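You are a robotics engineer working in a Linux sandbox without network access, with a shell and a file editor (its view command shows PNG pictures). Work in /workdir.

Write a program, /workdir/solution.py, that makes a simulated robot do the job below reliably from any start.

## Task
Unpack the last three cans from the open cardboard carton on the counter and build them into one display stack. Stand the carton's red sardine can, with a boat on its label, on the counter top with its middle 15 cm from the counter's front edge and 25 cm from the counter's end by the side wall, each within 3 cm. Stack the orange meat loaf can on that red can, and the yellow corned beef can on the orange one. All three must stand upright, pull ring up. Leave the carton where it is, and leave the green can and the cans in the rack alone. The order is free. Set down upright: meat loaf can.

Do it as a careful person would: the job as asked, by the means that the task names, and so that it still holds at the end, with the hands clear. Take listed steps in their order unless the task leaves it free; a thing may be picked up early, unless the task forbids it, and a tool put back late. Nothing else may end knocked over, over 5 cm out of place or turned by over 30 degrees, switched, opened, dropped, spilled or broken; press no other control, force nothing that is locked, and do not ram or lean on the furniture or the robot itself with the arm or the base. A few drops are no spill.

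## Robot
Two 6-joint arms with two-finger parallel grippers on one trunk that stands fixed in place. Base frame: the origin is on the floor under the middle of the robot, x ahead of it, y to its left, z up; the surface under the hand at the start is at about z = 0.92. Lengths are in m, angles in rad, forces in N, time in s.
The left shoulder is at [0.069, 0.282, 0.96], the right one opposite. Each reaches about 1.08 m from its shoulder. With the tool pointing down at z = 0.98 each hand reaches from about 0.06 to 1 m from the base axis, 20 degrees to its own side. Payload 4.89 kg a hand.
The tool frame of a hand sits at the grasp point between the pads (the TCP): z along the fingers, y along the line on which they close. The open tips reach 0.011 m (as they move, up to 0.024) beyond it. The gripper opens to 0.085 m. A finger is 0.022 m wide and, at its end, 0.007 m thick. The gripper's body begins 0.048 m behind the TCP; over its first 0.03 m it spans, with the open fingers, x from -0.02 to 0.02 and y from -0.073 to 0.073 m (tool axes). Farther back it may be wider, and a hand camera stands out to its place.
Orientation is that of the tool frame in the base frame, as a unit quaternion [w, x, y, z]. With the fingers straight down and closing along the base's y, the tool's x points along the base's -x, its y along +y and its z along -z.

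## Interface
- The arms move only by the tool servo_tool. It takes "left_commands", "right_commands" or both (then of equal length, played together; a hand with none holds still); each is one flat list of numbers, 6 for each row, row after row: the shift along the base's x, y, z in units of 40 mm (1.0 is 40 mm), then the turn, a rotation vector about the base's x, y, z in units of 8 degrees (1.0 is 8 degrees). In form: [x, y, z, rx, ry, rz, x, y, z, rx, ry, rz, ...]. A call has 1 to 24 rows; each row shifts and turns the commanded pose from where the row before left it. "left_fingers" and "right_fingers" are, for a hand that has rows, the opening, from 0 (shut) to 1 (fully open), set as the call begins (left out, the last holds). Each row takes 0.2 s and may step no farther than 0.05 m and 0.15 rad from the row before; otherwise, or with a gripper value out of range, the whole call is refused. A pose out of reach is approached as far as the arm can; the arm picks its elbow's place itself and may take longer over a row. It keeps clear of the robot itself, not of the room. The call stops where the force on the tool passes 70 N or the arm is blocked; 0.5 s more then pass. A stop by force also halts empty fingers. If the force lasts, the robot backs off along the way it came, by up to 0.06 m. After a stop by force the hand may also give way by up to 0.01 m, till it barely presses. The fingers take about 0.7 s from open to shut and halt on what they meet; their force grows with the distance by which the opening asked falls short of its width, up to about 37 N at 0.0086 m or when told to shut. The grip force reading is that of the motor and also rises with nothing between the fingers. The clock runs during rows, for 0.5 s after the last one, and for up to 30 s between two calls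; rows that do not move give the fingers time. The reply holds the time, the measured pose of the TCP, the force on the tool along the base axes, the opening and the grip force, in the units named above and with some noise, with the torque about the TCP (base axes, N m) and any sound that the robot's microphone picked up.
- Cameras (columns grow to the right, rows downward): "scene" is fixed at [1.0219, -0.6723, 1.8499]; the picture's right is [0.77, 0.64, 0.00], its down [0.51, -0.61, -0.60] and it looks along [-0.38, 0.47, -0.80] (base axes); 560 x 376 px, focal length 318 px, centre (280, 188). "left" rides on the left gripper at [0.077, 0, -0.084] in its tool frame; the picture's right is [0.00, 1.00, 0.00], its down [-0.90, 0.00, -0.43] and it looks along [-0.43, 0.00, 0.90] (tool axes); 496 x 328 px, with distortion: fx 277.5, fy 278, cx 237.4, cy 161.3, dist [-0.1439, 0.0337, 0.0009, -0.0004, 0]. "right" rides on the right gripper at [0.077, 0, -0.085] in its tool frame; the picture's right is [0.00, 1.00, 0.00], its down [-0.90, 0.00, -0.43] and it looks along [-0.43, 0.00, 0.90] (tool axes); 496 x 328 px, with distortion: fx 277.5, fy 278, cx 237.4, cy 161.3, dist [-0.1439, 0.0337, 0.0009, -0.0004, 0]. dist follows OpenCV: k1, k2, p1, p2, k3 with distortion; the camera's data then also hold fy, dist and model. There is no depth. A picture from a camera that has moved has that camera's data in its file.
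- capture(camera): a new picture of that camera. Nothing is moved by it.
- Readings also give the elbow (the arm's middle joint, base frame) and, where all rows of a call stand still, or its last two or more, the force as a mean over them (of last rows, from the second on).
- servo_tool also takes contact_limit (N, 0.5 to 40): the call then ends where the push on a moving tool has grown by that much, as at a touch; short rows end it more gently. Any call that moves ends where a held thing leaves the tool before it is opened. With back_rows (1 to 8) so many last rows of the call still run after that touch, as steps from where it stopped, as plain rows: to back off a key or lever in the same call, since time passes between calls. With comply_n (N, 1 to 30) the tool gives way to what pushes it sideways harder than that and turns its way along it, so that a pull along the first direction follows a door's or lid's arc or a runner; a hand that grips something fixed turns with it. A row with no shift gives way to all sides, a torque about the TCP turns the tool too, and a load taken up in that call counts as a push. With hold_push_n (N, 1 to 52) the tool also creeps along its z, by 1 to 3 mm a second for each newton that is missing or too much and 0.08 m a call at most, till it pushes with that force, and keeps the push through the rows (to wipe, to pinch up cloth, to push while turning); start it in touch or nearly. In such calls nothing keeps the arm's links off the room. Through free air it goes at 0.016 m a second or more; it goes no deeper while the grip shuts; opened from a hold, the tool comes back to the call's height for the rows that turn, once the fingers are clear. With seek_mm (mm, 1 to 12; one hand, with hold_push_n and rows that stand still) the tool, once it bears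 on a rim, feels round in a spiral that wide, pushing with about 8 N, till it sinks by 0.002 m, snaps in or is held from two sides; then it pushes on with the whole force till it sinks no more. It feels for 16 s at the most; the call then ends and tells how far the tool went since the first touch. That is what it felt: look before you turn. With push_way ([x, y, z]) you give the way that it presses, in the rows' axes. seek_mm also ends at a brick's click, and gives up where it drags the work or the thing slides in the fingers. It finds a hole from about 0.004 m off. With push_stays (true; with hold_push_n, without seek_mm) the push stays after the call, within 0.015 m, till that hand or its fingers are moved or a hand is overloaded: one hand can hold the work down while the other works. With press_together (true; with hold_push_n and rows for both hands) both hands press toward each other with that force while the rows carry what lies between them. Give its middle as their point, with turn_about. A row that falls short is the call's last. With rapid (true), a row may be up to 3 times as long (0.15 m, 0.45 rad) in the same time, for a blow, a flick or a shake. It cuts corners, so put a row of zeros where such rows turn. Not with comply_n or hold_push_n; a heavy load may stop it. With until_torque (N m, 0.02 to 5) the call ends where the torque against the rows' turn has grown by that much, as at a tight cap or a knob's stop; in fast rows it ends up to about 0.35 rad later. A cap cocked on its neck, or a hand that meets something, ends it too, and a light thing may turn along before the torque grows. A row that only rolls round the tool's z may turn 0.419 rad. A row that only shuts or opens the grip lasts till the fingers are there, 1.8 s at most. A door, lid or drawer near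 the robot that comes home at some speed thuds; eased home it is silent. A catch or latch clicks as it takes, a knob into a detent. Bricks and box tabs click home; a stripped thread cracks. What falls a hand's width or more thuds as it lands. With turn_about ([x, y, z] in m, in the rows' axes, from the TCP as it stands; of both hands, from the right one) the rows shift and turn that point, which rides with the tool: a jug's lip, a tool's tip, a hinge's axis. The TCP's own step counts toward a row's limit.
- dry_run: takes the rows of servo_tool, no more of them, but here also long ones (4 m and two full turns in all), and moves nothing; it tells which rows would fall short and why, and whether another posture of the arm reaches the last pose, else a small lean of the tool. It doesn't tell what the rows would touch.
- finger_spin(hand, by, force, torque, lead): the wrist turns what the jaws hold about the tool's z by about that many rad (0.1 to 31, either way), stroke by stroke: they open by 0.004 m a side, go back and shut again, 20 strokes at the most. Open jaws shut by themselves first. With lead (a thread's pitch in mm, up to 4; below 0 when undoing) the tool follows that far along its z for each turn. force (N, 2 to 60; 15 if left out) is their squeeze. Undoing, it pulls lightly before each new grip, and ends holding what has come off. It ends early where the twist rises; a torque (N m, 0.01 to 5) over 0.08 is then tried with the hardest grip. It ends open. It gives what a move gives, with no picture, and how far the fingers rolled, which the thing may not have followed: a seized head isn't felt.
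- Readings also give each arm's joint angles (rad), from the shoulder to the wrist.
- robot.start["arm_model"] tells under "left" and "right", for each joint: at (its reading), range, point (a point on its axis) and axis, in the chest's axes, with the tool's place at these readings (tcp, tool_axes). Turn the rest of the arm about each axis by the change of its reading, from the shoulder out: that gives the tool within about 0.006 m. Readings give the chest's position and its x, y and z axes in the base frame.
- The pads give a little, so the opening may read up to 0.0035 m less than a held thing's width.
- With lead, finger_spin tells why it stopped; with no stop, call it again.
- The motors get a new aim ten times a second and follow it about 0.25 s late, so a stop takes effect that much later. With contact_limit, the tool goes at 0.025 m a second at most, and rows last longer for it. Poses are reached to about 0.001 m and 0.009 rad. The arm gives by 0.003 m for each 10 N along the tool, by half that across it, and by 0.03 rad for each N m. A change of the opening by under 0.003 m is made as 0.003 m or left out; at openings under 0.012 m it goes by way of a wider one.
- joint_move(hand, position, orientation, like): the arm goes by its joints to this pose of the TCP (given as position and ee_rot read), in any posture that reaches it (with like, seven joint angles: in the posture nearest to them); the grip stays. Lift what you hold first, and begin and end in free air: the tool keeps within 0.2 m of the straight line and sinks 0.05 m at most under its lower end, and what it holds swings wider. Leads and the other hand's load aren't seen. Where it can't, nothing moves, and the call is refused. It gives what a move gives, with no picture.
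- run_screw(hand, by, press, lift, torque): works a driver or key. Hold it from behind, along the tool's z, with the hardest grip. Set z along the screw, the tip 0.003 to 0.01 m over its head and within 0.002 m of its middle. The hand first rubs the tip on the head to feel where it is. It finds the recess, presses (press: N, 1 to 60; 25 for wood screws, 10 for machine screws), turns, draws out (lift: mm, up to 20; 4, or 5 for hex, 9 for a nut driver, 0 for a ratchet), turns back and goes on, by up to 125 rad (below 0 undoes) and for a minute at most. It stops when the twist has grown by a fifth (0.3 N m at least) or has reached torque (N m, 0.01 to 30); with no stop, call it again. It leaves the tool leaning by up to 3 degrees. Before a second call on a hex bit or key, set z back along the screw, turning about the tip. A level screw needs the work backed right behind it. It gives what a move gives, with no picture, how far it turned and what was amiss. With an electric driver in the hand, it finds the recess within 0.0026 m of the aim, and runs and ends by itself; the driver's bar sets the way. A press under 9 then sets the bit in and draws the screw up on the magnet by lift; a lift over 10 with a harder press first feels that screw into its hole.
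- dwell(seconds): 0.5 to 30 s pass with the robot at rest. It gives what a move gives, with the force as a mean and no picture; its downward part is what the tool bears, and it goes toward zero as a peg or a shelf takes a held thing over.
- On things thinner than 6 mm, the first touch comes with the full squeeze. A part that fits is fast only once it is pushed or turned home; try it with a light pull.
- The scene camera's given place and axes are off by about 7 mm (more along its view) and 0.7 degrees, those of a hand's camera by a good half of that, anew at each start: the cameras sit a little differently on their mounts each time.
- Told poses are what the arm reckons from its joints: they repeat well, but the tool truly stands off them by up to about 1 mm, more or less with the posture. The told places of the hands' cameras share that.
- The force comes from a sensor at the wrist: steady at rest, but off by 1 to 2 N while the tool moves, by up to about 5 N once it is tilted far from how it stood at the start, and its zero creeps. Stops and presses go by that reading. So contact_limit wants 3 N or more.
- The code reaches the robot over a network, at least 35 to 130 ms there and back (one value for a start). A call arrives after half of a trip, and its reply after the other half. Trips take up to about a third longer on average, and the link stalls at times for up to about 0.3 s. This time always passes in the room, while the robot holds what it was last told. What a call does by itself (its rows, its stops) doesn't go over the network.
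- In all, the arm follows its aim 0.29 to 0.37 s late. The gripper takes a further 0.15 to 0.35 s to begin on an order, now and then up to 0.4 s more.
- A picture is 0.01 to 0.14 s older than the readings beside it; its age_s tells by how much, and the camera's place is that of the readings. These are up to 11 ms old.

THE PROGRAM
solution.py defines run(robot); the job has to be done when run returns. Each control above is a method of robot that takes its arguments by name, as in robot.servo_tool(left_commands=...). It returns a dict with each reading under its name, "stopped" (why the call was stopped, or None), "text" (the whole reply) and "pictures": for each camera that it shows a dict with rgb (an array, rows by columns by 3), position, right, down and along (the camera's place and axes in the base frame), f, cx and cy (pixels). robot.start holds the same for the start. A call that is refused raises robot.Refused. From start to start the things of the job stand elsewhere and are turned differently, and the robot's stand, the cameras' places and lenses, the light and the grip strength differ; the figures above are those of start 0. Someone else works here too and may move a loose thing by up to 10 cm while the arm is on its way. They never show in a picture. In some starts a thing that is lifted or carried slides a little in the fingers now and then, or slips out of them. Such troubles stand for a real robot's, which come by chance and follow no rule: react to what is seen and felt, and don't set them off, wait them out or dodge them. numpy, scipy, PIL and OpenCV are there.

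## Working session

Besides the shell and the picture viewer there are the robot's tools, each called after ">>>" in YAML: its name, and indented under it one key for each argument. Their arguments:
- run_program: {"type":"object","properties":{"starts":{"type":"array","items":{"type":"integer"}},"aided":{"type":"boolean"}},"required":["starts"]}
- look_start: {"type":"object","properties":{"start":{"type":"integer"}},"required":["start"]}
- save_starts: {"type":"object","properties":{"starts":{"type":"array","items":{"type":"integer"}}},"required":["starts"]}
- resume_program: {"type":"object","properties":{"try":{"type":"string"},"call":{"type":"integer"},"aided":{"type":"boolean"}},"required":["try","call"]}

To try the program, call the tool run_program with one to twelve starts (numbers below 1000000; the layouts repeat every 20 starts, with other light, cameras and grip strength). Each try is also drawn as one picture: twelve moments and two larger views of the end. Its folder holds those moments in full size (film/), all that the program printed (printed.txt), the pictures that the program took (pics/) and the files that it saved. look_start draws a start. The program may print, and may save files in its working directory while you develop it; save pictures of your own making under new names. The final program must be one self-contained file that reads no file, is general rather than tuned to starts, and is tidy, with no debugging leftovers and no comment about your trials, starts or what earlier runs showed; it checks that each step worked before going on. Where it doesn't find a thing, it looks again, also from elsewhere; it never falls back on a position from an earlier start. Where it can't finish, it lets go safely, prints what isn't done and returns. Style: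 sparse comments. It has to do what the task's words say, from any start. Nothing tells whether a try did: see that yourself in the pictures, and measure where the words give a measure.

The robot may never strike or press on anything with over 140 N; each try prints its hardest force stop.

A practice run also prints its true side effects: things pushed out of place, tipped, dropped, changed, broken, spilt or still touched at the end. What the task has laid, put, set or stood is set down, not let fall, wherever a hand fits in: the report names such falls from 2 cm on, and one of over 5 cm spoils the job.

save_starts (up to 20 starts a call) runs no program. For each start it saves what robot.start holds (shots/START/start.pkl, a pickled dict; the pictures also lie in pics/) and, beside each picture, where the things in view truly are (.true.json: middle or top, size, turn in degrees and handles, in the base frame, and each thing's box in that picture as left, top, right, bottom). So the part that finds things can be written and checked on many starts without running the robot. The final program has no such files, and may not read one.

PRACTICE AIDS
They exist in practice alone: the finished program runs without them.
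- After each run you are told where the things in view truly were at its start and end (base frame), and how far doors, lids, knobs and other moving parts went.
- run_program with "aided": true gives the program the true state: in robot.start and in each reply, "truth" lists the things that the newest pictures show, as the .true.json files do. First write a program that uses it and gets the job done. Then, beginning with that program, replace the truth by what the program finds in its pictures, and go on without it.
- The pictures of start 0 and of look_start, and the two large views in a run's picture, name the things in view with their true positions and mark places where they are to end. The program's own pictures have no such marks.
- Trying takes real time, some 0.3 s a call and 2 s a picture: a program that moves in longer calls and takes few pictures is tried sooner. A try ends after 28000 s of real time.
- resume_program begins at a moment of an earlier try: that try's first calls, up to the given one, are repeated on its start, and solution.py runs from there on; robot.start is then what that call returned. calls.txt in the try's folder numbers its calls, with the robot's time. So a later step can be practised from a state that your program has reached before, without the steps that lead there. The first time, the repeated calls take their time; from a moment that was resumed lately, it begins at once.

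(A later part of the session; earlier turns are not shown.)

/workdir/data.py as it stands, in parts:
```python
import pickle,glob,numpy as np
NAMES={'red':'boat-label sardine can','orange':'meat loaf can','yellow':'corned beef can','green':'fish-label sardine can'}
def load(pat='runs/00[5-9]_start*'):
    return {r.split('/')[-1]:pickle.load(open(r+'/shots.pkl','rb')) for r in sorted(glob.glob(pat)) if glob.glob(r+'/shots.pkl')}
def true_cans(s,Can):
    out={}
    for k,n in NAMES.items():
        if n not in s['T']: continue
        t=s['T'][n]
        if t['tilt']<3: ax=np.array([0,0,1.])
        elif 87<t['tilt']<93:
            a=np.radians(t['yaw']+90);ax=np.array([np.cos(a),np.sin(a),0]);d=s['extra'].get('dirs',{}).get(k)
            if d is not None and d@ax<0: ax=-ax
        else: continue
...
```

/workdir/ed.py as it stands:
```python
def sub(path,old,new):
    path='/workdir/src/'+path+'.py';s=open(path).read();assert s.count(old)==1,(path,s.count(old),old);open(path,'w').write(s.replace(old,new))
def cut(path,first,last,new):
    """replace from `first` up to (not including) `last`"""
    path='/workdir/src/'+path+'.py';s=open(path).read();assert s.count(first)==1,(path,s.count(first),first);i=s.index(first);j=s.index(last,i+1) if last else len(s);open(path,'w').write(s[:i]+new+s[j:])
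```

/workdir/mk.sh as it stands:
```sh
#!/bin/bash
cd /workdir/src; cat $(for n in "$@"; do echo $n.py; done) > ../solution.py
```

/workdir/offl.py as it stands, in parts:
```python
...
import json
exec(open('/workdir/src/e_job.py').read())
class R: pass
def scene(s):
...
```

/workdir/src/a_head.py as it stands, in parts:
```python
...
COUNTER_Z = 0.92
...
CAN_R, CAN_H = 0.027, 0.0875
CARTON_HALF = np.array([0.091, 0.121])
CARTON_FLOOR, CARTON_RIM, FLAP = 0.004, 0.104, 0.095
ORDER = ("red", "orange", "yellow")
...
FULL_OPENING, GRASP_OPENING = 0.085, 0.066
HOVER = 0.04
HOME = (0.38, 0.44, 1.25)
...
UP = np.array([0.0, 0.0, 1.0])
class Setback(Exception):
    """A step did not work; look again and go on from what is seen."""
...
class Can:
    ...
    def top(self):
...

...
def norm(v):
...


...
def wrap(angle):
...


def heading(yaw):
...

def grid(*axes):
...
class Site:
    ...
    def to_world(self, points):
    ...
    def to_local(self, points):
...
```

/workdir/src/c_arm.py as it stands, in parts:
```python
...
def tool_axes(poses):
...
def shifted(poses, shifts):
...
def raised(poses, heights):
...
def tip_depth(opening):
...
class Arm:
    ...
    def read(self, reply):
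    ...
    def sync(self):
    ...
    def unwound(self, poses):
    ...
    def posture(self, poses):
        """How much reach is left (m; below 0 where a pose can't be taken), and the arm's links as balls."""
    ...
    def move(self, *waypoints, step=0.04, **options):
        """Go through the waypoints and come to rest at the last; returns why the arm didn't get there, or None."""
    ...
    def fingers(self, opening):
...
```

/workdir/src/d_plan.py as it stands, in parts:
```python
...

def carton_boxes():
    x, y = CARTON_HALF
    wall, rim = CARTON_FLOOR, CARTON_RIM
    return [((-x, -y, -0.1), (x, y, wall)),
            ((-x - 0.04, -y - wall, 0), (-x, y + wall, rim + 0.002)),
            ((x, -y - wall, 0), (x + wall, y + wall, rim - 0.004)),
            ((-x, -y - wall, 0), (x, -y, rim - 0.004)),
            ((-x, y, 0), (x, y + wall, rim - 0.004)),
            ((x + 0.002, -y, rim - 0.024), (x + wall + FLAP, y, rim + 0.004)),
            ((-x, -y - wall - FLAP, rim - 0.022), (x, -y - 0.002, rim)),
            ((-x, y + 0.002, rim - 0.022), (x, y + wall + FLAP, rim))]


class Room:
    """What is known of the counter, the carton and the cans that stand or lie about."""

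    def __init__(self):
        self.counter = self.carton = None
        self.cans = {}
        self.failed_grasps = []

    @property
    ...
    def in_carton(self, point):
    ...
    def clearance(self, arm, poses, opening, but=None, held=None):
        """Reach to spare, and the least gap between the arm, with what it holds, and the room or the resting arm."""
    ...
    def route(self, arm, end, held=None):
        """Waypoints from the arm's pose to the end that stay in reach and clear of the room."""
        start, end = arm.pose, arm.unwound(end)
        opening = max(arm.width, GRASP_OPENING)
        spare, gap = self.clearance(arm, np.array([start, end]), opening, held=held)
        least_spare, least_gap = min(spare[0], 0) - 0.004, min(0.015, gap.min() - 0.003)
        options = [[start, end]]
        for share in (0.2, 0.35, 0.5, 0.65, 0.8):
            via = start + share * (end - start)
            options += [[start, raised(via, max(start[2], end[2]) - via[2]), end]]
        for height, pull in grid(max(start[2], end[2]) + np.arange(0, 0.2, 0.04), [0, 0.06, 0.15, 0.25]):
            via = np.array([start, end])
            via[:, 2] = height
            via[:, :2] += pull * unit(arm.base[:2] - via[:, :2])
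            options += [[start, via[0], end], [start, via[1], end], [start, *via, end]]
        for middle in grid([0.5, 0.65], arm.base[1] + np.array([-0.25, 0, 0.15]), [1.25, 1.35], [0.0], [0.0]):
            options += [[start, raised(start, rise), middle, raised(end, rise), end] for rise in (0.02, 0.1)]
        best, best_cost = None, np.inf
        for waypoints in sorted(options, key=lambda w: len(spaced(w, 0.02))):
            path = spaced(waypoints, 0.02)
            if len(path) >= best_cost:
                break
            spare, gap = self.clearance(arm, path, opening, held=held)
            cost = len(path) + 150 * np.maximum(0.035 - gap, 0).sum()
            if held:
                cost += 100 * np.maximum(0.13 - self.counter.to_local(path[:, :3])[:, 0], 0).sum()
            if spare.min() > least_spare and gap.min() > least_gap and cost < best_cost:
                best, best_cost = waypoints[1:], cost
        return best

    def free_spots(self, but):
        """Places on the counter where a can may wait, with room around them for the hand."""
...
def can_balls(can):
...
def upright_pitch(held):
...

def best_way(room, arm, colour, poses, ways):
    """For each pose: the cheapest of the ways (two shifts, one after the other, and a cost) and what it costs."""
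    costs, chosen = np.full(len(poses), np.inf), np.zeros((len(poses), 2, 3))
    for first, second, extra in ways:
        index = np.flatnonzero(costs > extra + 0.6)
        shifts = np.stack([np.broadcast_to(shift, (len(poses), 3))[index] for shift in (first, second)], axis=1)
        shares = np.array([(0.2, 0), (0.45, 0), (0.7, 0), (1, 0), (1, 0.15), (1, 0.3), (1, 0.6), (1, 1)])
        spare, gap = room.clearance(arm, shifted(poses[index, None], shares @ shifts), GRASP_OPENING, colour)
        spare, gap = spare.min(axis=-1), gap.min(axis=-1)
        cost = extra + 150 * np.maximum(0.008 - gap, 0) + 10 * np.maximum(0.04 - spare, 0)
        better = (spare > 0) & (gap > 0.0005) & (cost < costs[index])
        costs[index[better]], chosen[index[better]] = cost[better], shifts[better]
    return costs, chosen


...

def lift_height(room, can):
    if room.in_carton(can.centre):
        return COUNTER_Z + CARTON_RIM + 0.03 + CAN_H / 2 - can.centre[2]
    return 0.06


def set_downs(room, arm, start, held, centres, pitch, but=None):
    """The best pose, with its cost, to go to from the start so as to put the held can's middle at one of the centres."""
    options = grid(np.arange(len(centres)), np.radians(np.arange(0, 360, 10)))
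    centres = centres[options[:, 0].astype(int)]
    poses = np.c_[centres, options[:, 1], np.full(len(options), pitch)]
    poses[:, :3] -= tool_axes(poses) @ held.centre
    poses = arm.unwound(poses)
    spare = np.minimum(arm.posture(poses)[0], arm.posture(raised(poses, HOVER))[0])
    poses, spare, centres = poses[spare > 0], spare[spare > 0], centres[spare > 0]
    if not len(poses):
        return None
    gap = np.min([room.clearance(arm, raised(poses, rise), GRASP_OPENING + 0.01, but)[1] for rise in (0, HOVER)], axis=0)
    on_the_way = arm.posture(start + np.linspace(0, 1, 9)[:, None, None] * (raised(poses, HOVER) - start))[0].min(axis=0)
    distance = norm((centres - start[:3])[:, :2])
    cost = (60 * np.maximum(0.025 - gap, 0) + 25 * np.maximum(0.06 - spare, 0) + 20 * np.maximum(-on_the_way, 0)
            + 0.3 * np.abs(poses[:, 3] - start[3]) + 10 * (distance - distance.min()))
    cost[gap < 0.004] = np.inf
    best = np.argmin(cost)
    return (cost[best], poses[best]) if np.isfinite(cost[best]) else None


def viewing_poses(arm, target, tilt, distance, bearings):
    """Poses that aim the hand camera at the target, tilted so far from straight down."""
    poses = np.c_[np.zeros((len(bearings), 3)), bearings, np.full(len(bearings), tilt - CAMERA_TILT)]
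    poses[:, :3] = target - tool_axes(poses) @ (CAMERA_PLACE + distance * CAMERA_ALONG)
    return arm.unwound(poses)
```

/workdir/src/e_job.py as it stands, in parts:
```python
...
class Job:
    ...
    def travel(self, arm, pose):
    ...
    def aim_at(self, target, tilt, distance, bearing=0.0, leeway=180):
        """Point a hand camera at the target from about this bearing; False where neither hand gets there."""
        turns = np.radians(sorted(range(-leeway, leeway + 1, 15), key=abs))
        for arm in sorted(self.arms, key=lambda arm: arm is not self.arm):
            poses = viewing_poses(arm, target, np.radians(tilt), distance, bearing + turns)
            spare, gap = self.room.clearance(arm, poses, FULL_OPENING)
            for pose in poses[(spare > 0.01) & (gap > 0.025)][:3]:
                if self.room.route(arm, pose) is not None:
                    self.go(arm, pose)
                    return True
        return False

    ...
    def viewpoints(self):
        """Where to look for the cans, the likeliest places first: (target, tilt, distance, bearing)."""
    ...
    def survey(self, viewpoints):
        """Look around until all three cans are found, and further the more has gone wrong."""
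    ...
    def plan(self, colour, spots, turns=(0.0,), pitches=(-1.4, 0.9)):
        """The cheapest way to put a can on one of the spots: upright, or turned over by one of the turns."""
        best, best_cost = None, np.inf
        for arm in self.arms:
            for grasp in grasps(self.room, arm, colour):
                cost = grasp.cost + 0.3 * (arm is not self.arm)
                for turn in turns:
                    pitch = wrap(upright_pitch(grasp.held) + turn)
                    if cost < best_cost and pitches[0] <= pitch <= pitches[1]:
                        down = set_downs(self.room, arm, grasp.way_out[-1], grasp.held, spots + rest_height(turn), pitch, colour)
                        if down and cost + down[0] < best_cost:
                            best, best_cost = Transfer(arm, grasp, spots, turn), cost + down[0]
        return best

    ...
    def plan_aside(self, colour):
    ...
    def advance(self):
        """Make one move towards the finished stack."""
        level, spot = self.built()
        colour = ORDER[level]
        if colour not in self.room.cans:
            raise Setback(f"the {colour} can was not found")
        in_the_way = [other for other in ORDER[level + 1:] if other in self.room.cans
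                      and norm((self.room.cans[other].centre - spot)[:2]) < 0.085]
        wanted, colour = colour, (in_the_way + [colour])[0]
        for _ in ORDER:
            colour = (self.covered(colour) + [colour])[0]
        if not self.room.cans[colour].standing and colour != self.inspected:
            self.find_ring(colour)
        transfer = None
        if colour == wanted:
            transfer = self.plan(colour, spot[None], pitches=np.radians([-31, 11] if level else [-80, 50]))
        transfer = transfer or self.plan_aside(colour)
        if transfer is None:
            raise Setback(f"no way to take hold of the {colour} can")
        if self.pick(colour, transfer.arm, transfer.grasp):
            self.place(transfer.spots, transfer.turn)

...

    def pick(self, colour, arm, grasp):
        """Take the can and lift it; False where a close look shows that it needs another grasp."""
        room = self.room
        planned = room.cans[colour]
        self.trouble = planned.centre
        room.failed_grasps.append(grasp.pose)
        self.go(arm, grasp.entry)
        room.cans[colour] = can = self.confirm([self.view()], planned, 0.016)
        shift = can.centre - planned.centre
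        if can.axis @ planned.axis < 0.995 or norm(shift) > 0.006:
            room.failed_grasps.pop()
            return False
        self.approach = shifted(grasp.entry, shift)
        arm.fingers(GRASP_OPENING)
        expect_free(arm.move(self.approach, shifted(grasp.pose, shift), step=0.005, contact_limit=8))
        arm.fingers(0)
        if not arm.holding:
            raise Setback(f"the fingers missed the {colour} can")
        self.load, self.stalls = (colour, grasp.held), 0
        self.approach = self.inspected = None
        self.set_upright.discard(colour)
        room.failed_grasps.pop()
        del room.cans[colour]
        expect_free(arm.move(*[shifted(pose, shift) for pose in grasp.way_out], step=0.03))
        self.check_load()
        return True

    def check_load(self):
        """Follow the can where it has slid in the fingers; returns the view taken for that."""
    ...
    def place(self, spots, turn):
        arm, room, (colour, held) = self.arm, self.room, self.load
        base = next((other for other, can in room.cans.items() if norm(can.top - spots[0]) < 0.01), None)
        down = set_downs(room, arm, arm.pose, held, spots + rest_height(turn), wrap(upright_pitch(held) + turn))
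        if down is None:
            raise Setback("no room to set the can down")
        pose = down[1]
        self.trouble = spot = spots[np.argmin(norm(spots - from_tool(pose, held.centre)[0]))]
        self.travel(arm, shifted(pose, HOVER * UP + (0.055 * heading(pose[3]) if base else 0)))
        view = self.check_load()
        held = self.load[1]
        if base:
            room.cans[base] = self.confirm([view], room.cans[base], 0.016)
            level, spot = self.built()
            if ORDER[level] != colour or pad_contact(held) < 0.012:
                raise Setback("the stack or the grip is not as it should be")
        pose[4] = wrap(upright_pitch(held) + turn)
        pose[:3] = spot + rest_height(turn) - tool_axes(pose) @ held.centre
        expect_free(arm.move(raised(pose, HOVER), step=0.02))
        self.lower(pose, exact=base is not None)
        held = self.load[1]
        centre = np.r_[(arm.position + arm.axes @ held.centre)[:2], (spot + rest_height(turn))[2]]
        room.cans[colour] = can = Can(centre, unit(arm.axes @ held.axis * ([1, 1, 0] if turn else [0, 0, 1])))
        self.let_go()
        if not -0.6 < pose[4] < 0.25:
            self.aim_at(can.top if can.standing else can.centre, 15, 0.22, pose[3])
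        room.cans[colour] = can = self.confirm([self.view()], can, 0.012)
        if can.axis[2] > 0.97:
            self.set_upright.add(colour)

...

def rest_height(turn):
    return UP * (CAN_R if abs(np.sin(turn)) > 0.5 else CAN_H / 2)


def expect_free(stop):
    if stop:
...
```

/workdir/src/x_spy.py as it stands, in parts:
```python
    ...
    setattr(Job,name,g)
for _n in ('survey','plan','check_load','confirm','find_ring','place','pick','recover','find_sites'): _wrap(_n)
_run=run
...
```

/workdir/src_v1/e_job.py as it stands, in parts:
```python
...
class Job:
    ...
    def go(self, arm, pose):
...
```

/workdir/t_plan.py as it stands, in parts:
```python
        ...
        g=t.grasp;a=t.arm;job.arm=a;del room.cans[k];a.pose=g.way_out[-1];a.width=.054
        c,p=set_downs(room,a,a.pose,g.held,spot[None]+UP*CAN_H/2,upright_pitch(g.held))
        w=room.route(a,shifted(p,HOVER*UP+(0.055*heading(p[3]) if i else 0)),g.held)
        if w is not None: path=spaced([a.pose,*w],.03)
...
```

```bash
cd /workdir && python3 - <<'EOF'
import sys;sys.path.insert(0,'/workdir')
from ed import *
cut('d_plan','def set_downs','def viewing_poses','''def hover(poses, stacking):
    """Where the hand waits over a set-down; past a stack, so that its camera sees the stack's top."""
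    return shifted(poses, HOVER * UP + 0.05 * stacking * heading(poses[..., 3]))


def set_downs(room, arm, start, held, spots, turn, but=None):
    """The best pose, with its cost, to go to from the start so as to put the held can on one of the spots."""
    options = grid(np.arange(len(spots)), np.radians(np.arange(0, 360, 10)))
    spots = spots[options[:, 0].astype(int)]
    poses = arm.unwound(putting(held, spots, options[:, 1], turn))
    waits = hover(poses, spots[0, 2] > COUNTER_Z + CAN_R)
    spare = np.min([arm.posture(one)[0] for one in (poses, raised(poses, HOVER), waits)], axis=0)
    poses, waits, spots, spare = (values[spare > 0] for values in (poses, waits, spots, spare))
    if not len(poses):
        return None
    gap = np.min([room.clearance(arm, one, GRASP_OPENING + 0.01, but)[1] for one in (poses, waits)], axis=0)
    on_the_way = arm.posture(start + np.linspace(0, 1, 9)[:, None, None] * (waits - start))[0].min(axis=0)
    distance = norm((spots - start[:3])[:, :2])
    cost = (60 * np.maximum(0.025 - gap, 0) + 25 * np.maximum(0.06 - spare, 0) + 20 * np.maximum(-on_the_way, 0)
            + 0.3 * np.abs(poses[:, 3] - start[3]) + 10 * (distance - distance.min())
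            + 15 * np.maximum(0.15 - room.counter.to_local(waits[:, :3])[:, 0], 0))
    cost[gap < 0.004] = np.inf
    best = np.argmin(cost)
    return (cost[best], poses[best], spots[best]) if np.isfinite(cost[best]) else None


''')
sub('d_plan','''def hover(''','''def putting(held, spots, yaws, turn):
    """The poses in which the held can rests on the spots, upright but for the turn."""
    poses = np.c_[spots, yaws, np.full(len(spots), wrap(upright_pitch(held) + turn))]
    poses[:, :3] += rest_height(turn) - tool_axes(poses) @ held.centre
    return poses


def rest_height(turn):
    return UP * (CAN_R if abs(np.sin(turn)) > 0.5 else CAN_H / 2)


def hover(''')
sub('e_job','''def rest_height(turn):
    return UP * (CAN_R if abs(np.sin(turn)) > 0.5 else CAN_H / 2)


''','')
sub('e_job','''grasp.held, spots + rest_height(turn), pitch, colour)''','''grasp.held, spots, turn, colour)''')
sub('e_job','''                    pitch = wrap(upright_pitch(grasp.held) + turn)
                    if cost < best_cost and pitches[0] <= pitch <= pitches[1]:''','''                    if cost < best_cost and pitches[0] <= wrap(upright_pitch(grasp.held) + turn) <= pitches[1]:''')
cut('e_job','        down = set_downs(room, arm, arm.pose','        view = self.check_load()','''        down = set_downs(room, arm, arm.pose, held, spots, turn)
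        if down is None:
            raise Setback("no room to set the can down")
        _, pose, spot = down
        self.trouble = spot
        self.travel(arm, hover(pose, base is not None))
''')
sub('e_job','''        pose[4] = wrap(upright_pitch(held) + turn)
        pose[:3] = spot + rest_height(turn) - tool_axes(pose) @ held.centre
''','''        pose = putting(held, spot[None], pose[3:4], turn)[0]
''')
EOF
sed -i 's/c,p=set_downs(room,a,a.pose,g.held,spot\[None\]+UP\*CAN_H\/2,upright_pitch(g.held))/c,p,_=set_downs(room,a,a.pose,g.held,spot[None],0.)/; s/shifted(p,HOVER\*UP+(0.055\*heading(p\[3\]) if i else 0))/hover(p,i>0)/' t_plan.py
cat > t_cov.py <<'EOF'
from offl import *
rng=np.random.default_rng(int(sys.argv[1]));N=int(sys.argv[2]);out=[]
while len(out)<N:
    s=int(rng.choice([0,1,3,5,7,10]));job=scene(s);room=job.room;lev=int(rng.integers(3))
    for i in range(lev): room.cans[ORDER[i]]=Can(room.goal+UP*CAN_H*(i+.5),UP);job.set_upright.add(ORDER[i])
    k=ORDER[lev];p=np.array([rng.uniform(-.2,.16),rng.uniform(-.42,-.05),CAN_R]);a=rng.uniform(0,2*np.pi)
    can=Can(room.carton.to_world(p),heading(a));b=can_balls(can)
    if room.in_carton(can.centre): continue
    if (room.distance(b[:,:3],k,top=False)-b[:,3]).min()<0: continue
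    room.cans[k]=can;t0=time.time()
    spot=room.goal+UP*CAN_H*lev
    t=job.plan(k,spot[None],pitches=np.radians([-31,11] if lev else [-80,50]));kind='D'
    if t is None: t=job.plan_aside(k);kind='n' if t is None else ('S' if t.turn==0 else 'L')
    rt=None
    if t: rt=room.route(t.arm,t.grasp.entry) is not None
    out.append((s,lev,p,a,kind,rt,time.time()-t0,t and t.grasp.cost))
pickle.dump(out,open(f'/tmp/cov{sys.argv[1]}.pkl','wb'))
EOF
cat > v_cov.py <<'EOF'
import pickle,cv2,numpy as np,collections
O=pickle.load(open('/tmp/cov1.pkl','rb'))+pickle.load(open('/tmp/cov2.pkl','rb'))
im=np.full((820,900,3),255,np.uint8);P=lambda x,y:(int((-y)*2000),int((.18-x)*2000))
cv2.rectangle(im,P(.091,0),P(-.091,-.121),(0,0,0),2);cv2.rectangle(im,P(.091,-.121),P(-.091,-.22),(150,150,150),2);cv2.circle(im,P(-.08,-.37),54,(0,0,255),2)
col={'D':(0,180,0),'S':(200,120,0),'L':(0,160,255),'n':(0,0,220)}
for s,lev,p,a,k,rt,t,c in O:
    d=.015*np.array([np.cos(a),np.sin(a)]);cv2.arrowedLine(im,P(*(p[:2]-d)),P(*(p[:2]+d)),col[k] if rt is not False else (255,0,255),2,tipLength=.2)
cv2.imwrite('/tmp/a.png',im);print(collections.Counter((o[4],o[5]) for o in O),max(o[6] for o in O),np.mean([o[6] for o in O]))
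EOF
python3 t_plan.py 0,1,3,4,7; python3 t_cov.py 1 100 & python3 t_cov.py 2 100; wait; python3 v_cov.py
```

```text
 0 x0.59 | l 0.4+0.1 y120 p-20 >100 n13 x0.15 | l 0.3+0.1 y60 p-25 >80 n12 x0.16 | r 0.6+0.2 y-120 p-30 >-90 n19 x0.15 4.5s
 1 x0.54 | l 0.4+0.1 y120 p-20 >100 n14 x0.15 | l 0.3+0.0 y60 p-30 >60 n13 x0.17 | r 0.7+0.2 y-120 p-25 >-90 n19 x0.15 4.4s
 3 x0.59 | l 0.4+0.1 y120 p-20 >110 n14 x0.15 | l 0.4+0.0 y60 p-30 >60 n13 x0.17 | l 0.5+1.1 y-120 p-30 >-180 n18 x0.10 4.1s
 4 x0.54 | l 0.4+0.1 y120 p-20 >100 n14 x0.15 | l 0.2+0.0 y50 p-15 >50 n13 x0.18 | l 1.2+0.1 y110 p-20 >90 n16 x0.15 4.6s
 7 x0.64 | l 0.4+0.1 y120 p-20 >110 n14 x0.15 | l 0.4+0.2 y60 p-30 >90 n13 x0.15 | r 1.2+0.2 y-120 p-30 >-90 n19 x0.15 3.9s
Counter({('L', True): 65, ('S', True): 64, ('D', True): 44, ('n', None): 25, ('D', False): 2}) 13.925508260726929 4.65930325627327
```

View /tmp/a.png

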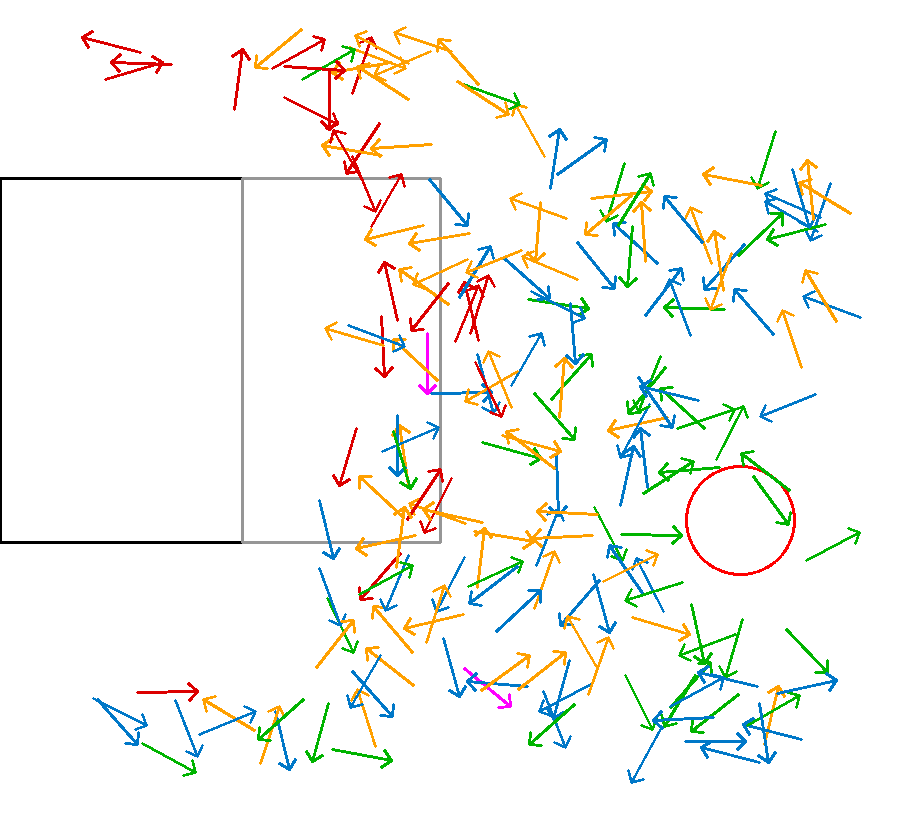

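```bash
cd /workdir && python3 - <<'EOF'
import sys;sys.path.insert(0,'/workdir')
import data,numpy as np
for r,S in data.load('runs/0[01][017-9]*').items():
    seen=[]
    for s in S:
        T=s['T']
        if 'sardine carton' not in T: continue
        c=np.array(T['sardine carton']['centre']);c[2]=.92
        k=tuple(tuple((1000*(np.array(T[f'sardine carton {n} flap']['centre'])-c)).round().astype(int).tolist()) for n in('right','front','back') if f'sardine carton {n} flap' in T)
        if k not in seen and len(k)==3: seen.append(k)
    print(r,*seen[:3])
print({k:v for k,v in T.items() if 'carton' in k and ('right' in k or 'front' in k or k=='sardine carton')})
EOF
```

```text
007_start10 ((0, -171, 97), (-112, 0, 63), (140, 0, 96))
007_start2 ((0, -171, 97), (-112, 0, 63), (140, 0, 96)) ((0, -170, 97), (-112, 0, 63), (140, 0, 96)) ((0, -171, 97), (-111, 0, 63), (140, 0, 96))
007_start3 ((0, -171, 97), (-112, 0, 63), (140, 0, 96)) ((0, -170, 97), (-112, 0, 63), (140, 0, 96))
007_start5 ((0, -171, 97), (-112, 0, 63), (140, 0, 96)) ((0, -171, 97), (-111, 0, 63), (140, 0, 96))
007_start6 ((0, -171, 97), (-112, 0, 63), (140, 0, 96))
007_start7 ((0, -171, 97), (-112, 0, 63), (140, 0, 96)) ((0, -170, 97), (-112, 0, 63), (140, 0, 96))
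007_start8 ((0, -171, 97), (-112, 0, 63), (140, 0, 96)) ((0, -171, 97), (-111, 0, 63), (140, 0, 96))
007_start9 ((0, -171, 97), (-112, 0, 63), (140, 0, 96))
008_start27 ((0, -171, 97), (-112, 0, 63), (140, 0, 96))
008_start30 ((0, -171, 97), (-112, 0, 63), (140, 0, 96))
008_start33 ((0, -171, 97), (-112, 0, 63), (140, 0, 96))
008_start42 ((0, -171, 97), (-112, 0, 63), (140, 0, 96)) ((0, -171, 97), (-111, 0, 63), (140, 0, 96))
008_start56 ((0, -171, 97), (-112, 0, 63), (140, 0, 96)) ((0, -171, 97), (-111, 0, 63), (140, 0, 96))
008_start61 ((0, -171, 97), (-112, 0, 63), (140, 0, 96))
009_start0 ((0, -171, 97), (-112, 0, 63), (140, 0, 96))
009_start1 ((0, -171, 97), (-112, 0, 63), (140, 0, 96))
010_start1 ((0, -171, 97), (-112, 0, 63), (140, 0, 96)) ((0, -171, 97), (-111, 0, 63), (140, 0, 96))
011_start10 ((0, -171, 97), (-112, 0, 63), (140, 0, 96)) ((0, -170, 99), (-112, 0, 63), (140, 0, 96)) ((0, -164, 127), (-112, 0, 63), (140, 0, 96))
011_start111 ((0, -171, 97), (-112, 0, 63), (140, 0, 96)) ((0, -171, 97), (-111, 0, 63), (140, 0, 96))
011_start112 ((0, -171, 97), (-112, 0, 63), (140, 0, 96)) ((0, -171, 97), (-111, 0, 63), (140, 0, 96))
011_start33 ((0, -171, 97), (-112, 0, 63), (140, 0, 96))
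011_start56 ((0, -171, 97), (-112, 0, 63), (140, 0, 96)) ((0, -171, 97), (-111, 0, 63), (140, 0, 96))
011_start9 ((0, -171, 97), (-112, 0, 63), (140, 0, 96)) ((0, -171, 97), (-111, 0, 63), (140, 0, 96))
{'sardine carton front flap': {'name': 'sardine carton front flap', 'centre': [0.568, 0.2, 0.983], 'handles': [[0.554, 0.2, 0.947]], 'moves': 'turns', 'axis': [0.0, -1.0, 0.0], 'pivot': [0.586, 0.2, 1.026], 'now': 248.0, 'shut_open': [0.0, 252.0]}, 'sardine carton right flap': {'name': 'sardine carton right flap', 'centre': [0.68, 0.029, 1.017], 'handles': [[0.68, -0.009, 1.013]], 'moves': 'turns', 'axis': [1.0, 0.0, 0.0], 'pivot': [0.68, 0.076, 1.022], 'now': 186.0, 'shut_open': [0.0, 194.0]}, 'sardine carton': {'name': 'sardine carton', 'centre': [0.68, 0.2, 0.97], 'size': [0.25, 0.19, 0.1], 'yaw': -90.0, 'tilt': 0, 'foot_top_z': [0.92, 1.02]}}
```

```bash
cd /workdir && python3 - <<'EOF'
import sys;sys.path.insert(0,'/workdir')
from ed import *
cut('d_plan','def carton_boxes','class Room','''def carton_boxes():
    """Floor, walls and flaps, as corners of boxes in the carton's frame."""
    x, y = CARTON_HALF
    wall, rim = CARTON_FLOOR, CARTON_RIM
    return [((-x, -y, -0.1), (x, y, wall)),
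            ((-x - 0.022, -y - wall, 0), (-x, y + wall, rim + 0.002)),
            ((-x - 0.04, -y - wall, 0), (-x, y + wall, 0.065)),
            ((x, -y - wall, 0), (x + wall, y + wall, rim - 0.004)),
            ((-x, -y - wall, 0), (x, -y, rim - 0.004)),
            ((-x, y, 0), (x, y + wall, rim - 0.004)),
            ((x + 0.002, -y, rim - 0.022), (x + wall + FLAP, y, rim + 0.004)),
            ((-x, -y - wall - FLAP, rim - 0.016), (x, -y - 0.002, rim)),
            ((-x, y + 0.002, rim - 0.016), (x, y + wall + FLAP, rim))]


''')
sub('d_plan','''def best_way(room, arm, colour, poses, ways):''','''def best_way(room, arm, colour, poses, ways, opening=GRASP_OPENING):''')
sub('d_plan','''shares @ shifts), GRASP_OPENING, colour)''','''shares @ shifts), opening, colour)''')
sub('d_plan','''def lift_height(''','''def rolls(room, arm, colour):
    """Ways to roll a lying can towards the open with the shut fingertips on its top: (cost, entry, touch, stroke)."""
    can = room.cans[colour]
    spots = room.carton.origin[None] if room.in_carton(can.centre) else room.free_spots(colour)
    side = np.cross(can.axis, UP)
    side *= np.sign(side @ (spots[np.argmin(norm(spots - can.centre))] - can.centre))
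    options = grid(np.radians(np.arange(0, 360, 15)), np.radians([-85, -75, -60, -45, -30, 0]), [-0.03, -0.015, 0, 0.015, 0.03])
    poses = np.c_[can.centre + options[:, 2:] * can.axis + (CAN_R + 0.008) * UP - 0.006 * side, options[:, :2]]
    poses[:, :3] -= tool_axes(poses) @ [-0.008, 0, tip_depth(0) - 0.003]
    poses = arm.unwound(poses)
    gap = room.clearance(arm, poses, 0, colour)[1]
    poses, offsets = poses[gap > 0], np.abs(options[gap > 0, 2])
    back = -0.09 * tool_axes(poses)[..., 2]
    costs = (best_way(room, arm, colour, poses, [(back, 0.05 * UP, 0)], 0)[0]
             + best_way(room, arm, colour, poses, [(ROLL_STROKE * side, back, 0)], 0)[0]
             + 0.5 * np.abs(poses[:, 4]) + 15 * offsets + 0.05 * np.abs(poses[:, 3] - arm.pose[3]))
    return [(costs[i], shifted(poses[i], back[i]), poses[i], ROLL_STROKE * side) for i in np.flatnonzero(np.isfinite(costs))]


def lift_height(''')
sub('a_head','HOVER = 0.04','HOVER, ROLL_STROKE = 0.04, 0.045')
sub('d_plan','''            + 15 * np.maximum(0.15 - room.counter.to_local(waits[:, :3])[:, 0], 0))
''','''            + 15 * np.maximum(0.15 - room.counter.to_local(waits[:, :3])[:, 0], 0))
    cost += 1.5 * abs(np.sin(turn)) * (1 + (tool_axes(poses) @ held.axis)[:, 0])  # a pull ring is best left facing the robot
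''')
sub('d_plan','''            options += [[start, via[0], end], [start, via[1], end], [start, *via, end]]
''','''            options += [[start, via[0], end], [start, via[1], end], [start, *via, end], [start, *via * [1, 1, 1, 1, 0], end]]
''')
sub('e_job','''                        if down and cost + down[0] < best_cost:
''','''                        if down and cost + down[0] < best_cost and self.room.route(arm, grasp.entry):
''')
sub('e_job','''if self.room.route(arm, pose) is not None:''','''if self.room.route(arm, pose):''')
sub('e_job','''        if transfer is None:
            raise Setback(f"no way to take hold of the {colour} can")
        if self.pick(colour, transfer.arm, transfer.grasp):
''','''        if transfer is None:
            self.roll_out(colour)
        elif self.pick(colour, transfer.arm, transfer.grasp):
''')
sub('e_job','''    def pick(self''','''    def plan_roll(self, colour):
        options = [(*roll, arm) for arm in self.arms for roll in rolls(self.room, arm, colour)]
        options.sort(key=lambda option: option[0])
        return next((option[1:] for option in options[:20] if self.room.route(option[-1], option[1])), None)

    def roll_out(self, colour):
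        """Roll a can that lies where the fingers don't fit round it."""
        can = self.room.cans[colour]
        roll = None if can.standing else self.plan_roll(colour)
        if roll is None:
            raise Setback(f"no way to take hold of the {colour} can")
        entry, touch, stroke, arm = roll
        self.trouble = can.centre
        self.go(arm, entry)
        arm.fingers(0)
        self.approach = entry
        expect_free(arm.move(touch, step=0.005, contact_limit=8))
        if arm.move(raised(touch, -0.014), step=0.002, contact_limit=4):
            arm.move(shifted(arm.pose, stroke), step=0.004, hold_push_n=6, push_way=[0, 0, -1])
            arm.sync()
        lifted = np.r_[arm.pose[:2], touch[2:]]
        expect_free(arm.move(lifted, lifted + entry - touch, step=0.01))
        self.approach = None
        arm.fingers(FULL_OPENING)
        self.survey(self.viewpoints())

    def pick(self''')
EOF
python3 - <<'EOF'
s=open('/workdir/t_cov.py').read()
s=s.replace("    rt=None\n","    rt=None\n    if kind=='n' and job.plan_roll(k): kind='R'\n").replace("    if t: rt=room.route(t.arm,t.grasp.entry) is not None\n","")
s=s.replace("rng.uniform(-.2,.16),rng.uniform(-.42,-.05)","rng.uniform(-.14,.14),rng.uniform(-.27,-.14)")
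open('/workdir/t_cov.py','w').write(s)
s=open('/workdir/v_cov.py').read().replace("'n':(0,0,220)","'n':(0,0,220),'R':(0,0,0)")
open('/workdir/v_cov.py','w').write(s)
EOF
python3 t_cov.py 1 80 & python3 t_cov.py 2 80; wait; python3 v_cov.py
```

```text
Counter({('L', None): 70, ('D', None): 27, ('S', None): 25, ('R', None): 21, ('n', None): 17}) 15.729178428649902 4.168100434541702
```

View /tmp/a.png

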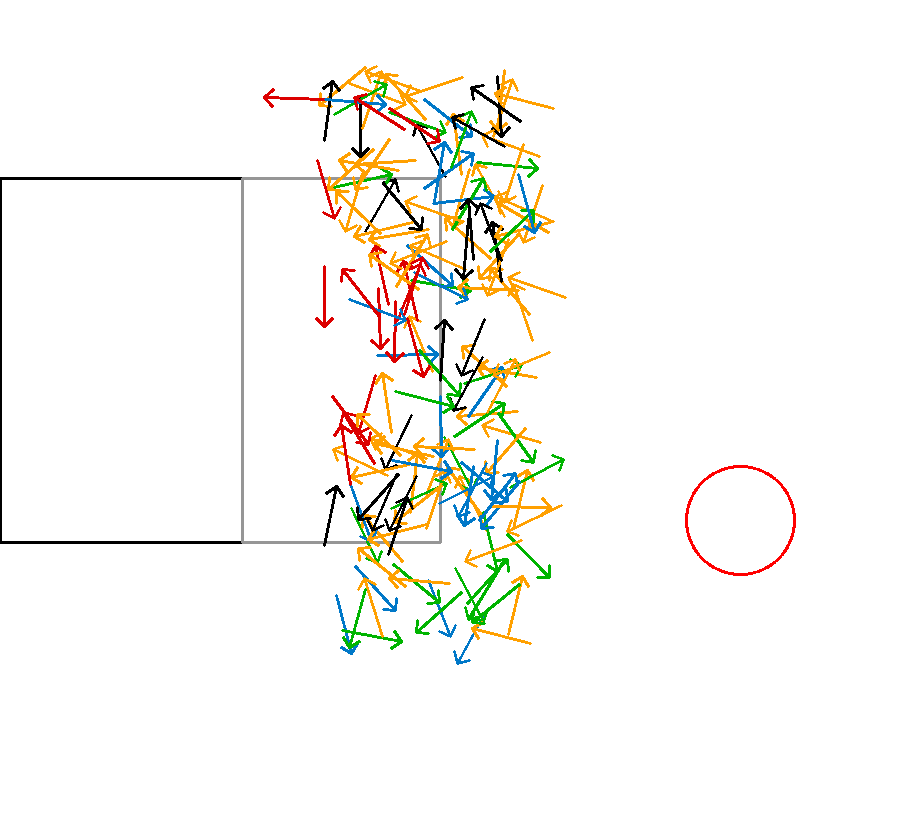

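```bash
cd /workdir && sed -i "s/'pick','recover','find_sites')/'pick','recover','find_sites','roll_out')/" src/x_spy.py && ./mk.sh a_head b_vision c_arm d_plan e_job x_spy && python3 -c "import solution"
```

```text
(no output)
```

>>> run_program:
  starts: [10,33,56,19,11,12]
  aided: true

```text
start 10: the program ran to its end; ended at 123 s after 56 calls; force stops 0; side effects: none; picture: runs/012_start10/film.png
truly, at the start (base frame, m): boat-label sardine can middle [0.65, 0.043, 0.968], turned -90.0 degrees; counter top top [0.67, 0.1, 0.92], turned -90.0 degrees; meat loaf can middle [0.59, 0.118, 0.968], turned -90.0 degrees; corned beef can middle [0.65, 0.193, 0.968], turned -90.0 degrees; sardine carton left flap middle [0.62, 0.289, 1.017], turned to 186.0 degrees (shut 0.0, open 194.0); sardine carton front flap middle [0.508, 0.118, 0.983], turned to 248.0 degrees (shut 0.0, open 252.0); sardine carton middle [0.62, 0.118, 0.97], turned -90.0 degrees; sardine carton back flap middle [0.76, 0.118, 1.016], turned to 192.1 degrees (shut 0.0, open 196.0); card drawer middle [0.548, 0.382, 0.848], slid to 0.0 (shut 0.0, open 0.28); sardine carton right flap middle [0.62, -0.053, 1.017], turned to 186.0 degrees (shut 0.0, open 194.0)
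truly, at the end (base frame, m): boat-label sardine can middle [0.536, -0.27, 0.964], turned -110.0 degrees; counter top top [0.67, 0.1, 0.92], turned -90.0 degrees; meat loaf can middle [0.536, -0.271, 1.051], turned -90.0 degrees; corned beef can middle [0.535, -0.271, 1.139], turned -68.0 degrees; sardine carton left flap middle [0.62, 0.289, 1.017], turned to 186.0 degrees (shut 0.0, open 194.0); sardine carton front flap middle [0.508, 0.118, 0.983], turned to 248.0 degrees (shut 0.0, open 252.0)
truly, parts that move: sardine carton left flap turns from 0 (shut) to 194 (open) degrees: 186 at the start, 186 to 186 on the way, 186 at the end; sardine carton front flap turns from 0 (shut) to 252 (open) degrees: 248 at the start, 248 to 248 on the way, 248 at the end; sardine carton back flap turns from 0 (shut) to 196 (open) degrees: 192.1 at the start, 192.1 to 192.1 on the way, 192.1 at the end; card drawer slides from 0 (shut) to 280 (open) mm: 0 at the start, 0 to 0 on the way, 0 at the end; sardine carton right flap turns from 0 (shut) to 194 (open) degrees: 186 at the start, 186 to 186 on the way, 186 at the end; cloth drawer slides from 0 (shut) to 280 (open) mm: 0 at the start, 0 to 0 on the way, 0 at the end
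The three cans are stacked.
t 123.0 shots 16

start 33: the program ran to its end; ended at 155 s after 72 calls; force stops 0; side effects: none; picture: runs/012_start33/film.png
truly, at the start (base frame, m): boat-label sardine can middle [0.7, 0.037, 0.968], turned -90.0 degrees; counter top top [0.72, 0.1, 0.92], turned -90.0 degrees; meat loaf can middle [0.64, 0.112, 0.968], turned -90.0 degrees; corned beef can middle [0.7, 0.187, 0.968], turned -90.0 degrees; sardine carton front flap middle [0.558, 0.112, 0.983], turned to 248.0 degrees (shut 0.0, open 252.0); sardine carton right flap middle [0.67, -0.059, 1.017], turned to 186.0 degrees (shut 0.0, open 194.0); sardine carton left flap middle [0.67, 0.283, 1.017], turned to 186.0 degrees (shut 0.0, open 194.0); sardine carton middle [0.67, 0.112, 0.97], turned -90.0 degrees; cloth drawer middle [0.598, -0.191, 0.848], slid to 0.0 (shut 0.0, open 0.28)
truly, at the end (base frame, m): boat-label sardine can middle [0.588, -0.27, 0.964], turned -103.0 degrees; counter top top [0.72, 0.1, 0.92], turned -90.0 degrees; meat loaf can middle [0.589, -0.269, 1.051], turned -86.0 degrees; corned beef can middle [0.587, -0.272, 1.139], turned -55.0 degrees; sardine carton left flap middle [0.67, 0.283, 1.017], turned to 186.1 degrees (shut 0.0, open 194.0)
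truly, parts that move: sardine carton front flap turns from 0 (shut) to 252 (open) degrees: 248 at the start, 248 to 248 on the way, 248 at the end; sardine carton right flap turns from 0 (shut) to 194 (open) degrees: 186 at the start, 186 to 186.1 on the way, 186.1 at the end; sardine carton left flap turns from 0 (shut) to 194 (open) degrees: 186 at the start, 186 to 186.1 on the way, 186.1 at the end; cloth drawer slides from 0 (shut) to 280 (open) mm: 0 at the start, 0 to 0 on the way, 0 at the end; sardine carton back flap turns from 0 (shut) to 196 (open) degrees: 192.1 at the start, 192.1 to 192.1 on the way, 192.1 at the end; card drawer slides from 0 (shut) to 280 (open) mm: 0 at the start, 0 to 0 on the way, 0 at the end
Setback: stopped in row 5 (left hand): the held thing left the tool.
The three cans are stacked.
t 155.3 shots 20

start 56: the program ran to its end; ended at 157 s after 74 calls; force stops 0; side effects: none; picture: runs/012_start56/film.png
truly, at the start (base frame, m): boat-label sardine can middle [0.7, 0.098, 0.968], turned -90.0 degrees; counter top top [0.72, 0.15, 0.92], turned -90.0 degrees; meat loaf can middle [0.64, 0.173, 0.968], turned -90.0 degrees; corned beef can middle [0.7, 0.248, 0.968], turned -90.0 degrees; sardine carton front flap middle [0.558, 0.173, 0.983], turned to 248.0 degrees (shut 0.0, open 252.0); sardine carton left flap middle [0.67, 0.343, 1.017], turned to 186.0 degrees (shut 0.0, open 194.0); sardine carton middle [0.67, 0.173, 0.97], turned -90.0 degrees; sardine carton right flap middle [0.67, 0.002, 1.017], turned to 186.0 degrees (shut 0.0, open 194.0); sardine carton back flap middle [0.81, 0.173, 1.016], turned to 192.1 degrees (shut 0.0, open 196.0); card drawer middle [0.598, 0.432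, 0.848], slid to 0.0 (shut 0.0, open 0.28)
truly, at the end (base frame, m): boat-label sardine can middle [0.588, -0.214, 0.964], turned -111.0 degrees; counter top top [0.72, 0.15, 0.92], turned -90.0 degrees; meat loaf can middle [0.587, -0.215, 1.051], turned -74.0 degrees; corned beef can middle [0.591, -0.216, 1.139], turned -60.0 degrees; sardine carton left flap middle [0.67, 0.343, 1.017], turned to 186.0 degrees (shut 0.0, open 194.0); sardine carton front flap middle [0.559, 0.173, 0.983], turned to 248.0 degrees (shut 0.0, open 252.0)
truly, parts that move: sardine carton front flap turns from 0 (shut) to 252 (open) degrees: 248 at the start, 248 to 248 on the way, 248 at the end; sardine carton left flap turns from 0 (shut) to 194 (open) degrees: 186 at the start, 186 to 186 on the way, 186 at the end; sardine carton right flap turns from 0 (shut) to 194 (open) degrees: 186 at the start, 186 to 186 on the way, 186 at the end; sardine carton back flap turns from 0 (shut) to 196 (open) degrees: 192.1 at the start, 192.1 to 192.1 on the way, 192.1 at the end; card drawer slides from 0 (shut) to 280 (open) mm: 0 at the start, 0 to 0 on the way, 0 at the end; cloth drawer slides from 0 (shut) to 280 (open) mm: 0 at the start, 0 to 0 on the way, 0 at the end
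Setback: stopped in row 13 (left hand): the held thing left the tool.
The three cans are stacked.
t 157.1 shots 21

start 19: the program ran to its end; ended at 162 s after 72 calls; force stops 0; side effects: none; picture: runs/012_start19/film.png
truly, at the start (base frame, m): boat-label sardine can middle [0.7, 0.096, 0.968], turned -90.0 degrees; counter top top [0.72, 0.15, 0.92], turned -90.0 degrees; meat loaf can middle [0.64, 0.171, 0.968], turned -90.0 degrees; corned beef can middle [0.7, 0.246, 0.968], turned -90.0 degrees; sardine carton right flap middle [0.67, 0.0, 1.017], turned to 186.0 degrees (shut 0.0, open 194.0); sardine carton front flap middle [0.558, 0.171, 0.983], turned to 248.0 degrees (shut 0.0, open 252.0); cloth drawer middle [0.598, -0.141, 0.848], slid to 0.0 (shut 0.0, open 0.28)
truly, at the end (base frame, m): boat-label sardine can middle [0.592, -0.209, 0.964], turned -95.0 degrees; counter top top [0.72, 0.15, 0.92], turned -90.0 degrees; meat loaf can middle [0.592, -0.21, 1.051], turned -70.0 degrees; corned beef can middle [0.595, -0.211, 1.139], turned -60.0 degrees; sardine carton left flap middle [0.67, 0.341, 1.017], turned to 186.0 degrees (shut 0.0, open 194.0); sardine carton front flap middle [0.559, 0.171, 0.983], turned to 248.0 degrees (shut 0.0, open 252.0)
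truly, parts that move: sardine carton right flap turns from 0 (shut) to 194 (open) degrees: 186 at the start, 186 to 186 on the way, 186 at the end; sardine carton front flap turns from 0 (shut) to 252 (open) degrees: 248 at the start, 248 to 248 on the way, 248 at the end; cloth drawer slides from 0 (shut) to 280 (open) mm: 0 at the start, 0 to 0 on the way, 0 at the end; sardine carton left flap turns from 0 (shut) to 194 (open) degrees: 186 at the start, 186 to 186 on the way, 186 at the end; sardine carton back flap turns from 0 (shut) to 196 (open) degrees: 192.1 at the start, 192.1 to 192.1 on the way, 192.1 at the end; card drawer slides from 0 (shut) to 280 (open) mm: 0 at the start, 0 to 0 on the way, 0 at the end
Setback: stopped in row 13 (left hand): the held thing left the tool.
The three cans are stacked.
t 162.2 shots 20

start 11: the program ran to its end; ended at 126 s after 56 calls; force stops 0; side effects: none; picture: runs/012_start11/film.png
truly, at the start (base frame, m): boat-label sardine can middle [0.65, 0.096, 0.968], turned -90.0 degrees; counter top top [0.67, 0.15, 0.92], turned -90.0 degrees; meat loaf can middle [0.59, 0.171, 0.968], turned -90.0 degrees; corned beef can middle [0.65, 0.246, 0.968], turned -90.0 degrees; sardine carton left flap middle [0.62, 0.342, 1.017], turned to 186.0 degrees (shut 0.0, open 194.0); sardine carton right flap middle [0.62, 0.0, 1.017], turned to 186.0 degrees (shut 0.0, open 194.0); sardine carton front flap middle [0.508, 0.171, 0.983], turned to 248.0 degrees (shut 0.0, open 252.0); sardine carton middle [0.62, 0.171, 0.97], turned -90.0 degrees; card drawer middle [0.548, 0.432, 0.848], slid to 0.0 (shut 0.0, open 0.28); sardine carton back flap middle [0.76, 0.171, 1.016], turned to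 192.1 degrees (shut 0.0, open 196.0); cloth drawer middle [0.548, -0.141, 0.848], slid to 0.0 (shut 0.0, open 0.28); fish-label sardine can middle [0.77, -0.159, 0.964], turned -90.0 degrees
truly, at the end (base frame, m): boat-label sardine can middle [0.536, -0.217, 0.964], turned -110.0 degrees; counter top top [0.67, 0.15, 0.92], turned -90.0 degrees; meat loaf can middle [0.535, -0.218, 1.051], turned -90.0 degrees; corned beef can middle [0.537, -0.218, 1.139], turned -60.0 degrees; sardine carton left flap middle [0.62, 0.341, 1.017], turned to 186.0 degrees (shut 0.0, open 194.0); sardine carton front flap middle [0.509, 0.171, 0.983], turned to 248.0 degrees (shut 0.0, open 252.0)
truly, parts that move: sardine carton left flap turns from 0 (shut) to 194 (open) degrees: 186 at the start, 186 to 186 on the way, 186 at the end; sardine carton right flap turns from 0 (shut) to 194 (open) degrees: 186 at the start, 186 to 186 on the way, 186 at the end; sardine carton front flap turns from 0 (shut) to 252 (open) degrees: 248 at the start, 248 to 248 on the way, 248 at the end; card drawer slides from 0 (shut) to 280 (open) mm: 0 at the start, 0 to 0 on the way, 0 at the end; sardine carton back flap turns from 0 (shut) to 196 (open) degrees: 192.1 at the start, 192.1 to 192.1 on the way, 192.1 at the end; cloth drawer slides from 0 (shut) to 280 (open) mm: 0 at the start, 0 to 0 on the way, 0 at the end
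The three cans are stacked.
t 126.4 shots 16

start 12: the program ran to its end; ended at 128 s after 56 calls; force stops 0; side effects: none; picture: runs/012_start12/film.png
truly, at the start (base frame, m): boat-label sardine can middle [0.7, 0.098, 0.968], turned -90.0 degrees; counter top top [0.72, 0.15, 0.92], turned -90.0 degrees; meat loaf can middle [0.64, 0.173, 0.968], turned -90.0 degrees; corned beef can middle [0.7, 0.248, 0.968], turned -90.0 degrees; sardine carton left flap middle [0.67, 0.344, 1.017], turned to 186.0 degrees (shut 0.0, open 194.0); sardine carton front flap middle [0.558, 0.173, 0.983], turned to 248.0 degrees (shut 0.0, open 252.0); sardine carton right flap middle [0.67, 0.002, 1.017], turned to 186.0 degrees (shut 0.0, open 194.0); sardine carton middle [0.67, 0.173, 0.97], turned -90.0 degrees
truly, at the end (base frame, m): boat-label sardine can middle [0.589, -0.217, 0.964], turned -110.0 degrees; counter top top [0.72, 0.15, 0.92], turned -90.0 degrees; meat loaf can middle [0.589, -0.218, 1.051], turned -70.0 degrees; corned beef can middle [0.589, -0.216, 1.139], turned -69.0 degrees; sardine carton left flap middle [0.67, 0.344, 1.017], turned to 186.0 degrees (shut 0.0, open 194.0); sardine carton front flap middle [0.558, 0.173, 0.983], turned to 248.0 degrees (shut 0.0, open 252.0)
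truly, parts that move: sardine carton left flap turns from 0 (shut) to 194 (open) degrees: 186 at the start, 186 to 186 on the way, 186 at the end; sardine carton front flap turns from 0 (shut) to 252 (open) degrees: 248 at the start, 248 to 248 on the way, 248 at the end; sardine carton right flap turns from 0 (shut) to 194 (open) degrees: 186 at the start, 186 to 186 on the way, 186 at the end; sardine carton back flap turns from 0 (shut) to 196 (open) degrees: 192.1 at the start, 192.1 to 192.1 on the way, 192.1 at the end; card drawer slides from 0 (shut) to 280 (open) mm: 0 at the start, 0 to 0 on the way, 0 at the end; cloth drawer slides from 0 (shut) to 280 (open) mm: 0 at the start, 0 to 0 on the way, 0 at the end
The three cans are stacked.
t 127.6 shots 16
```

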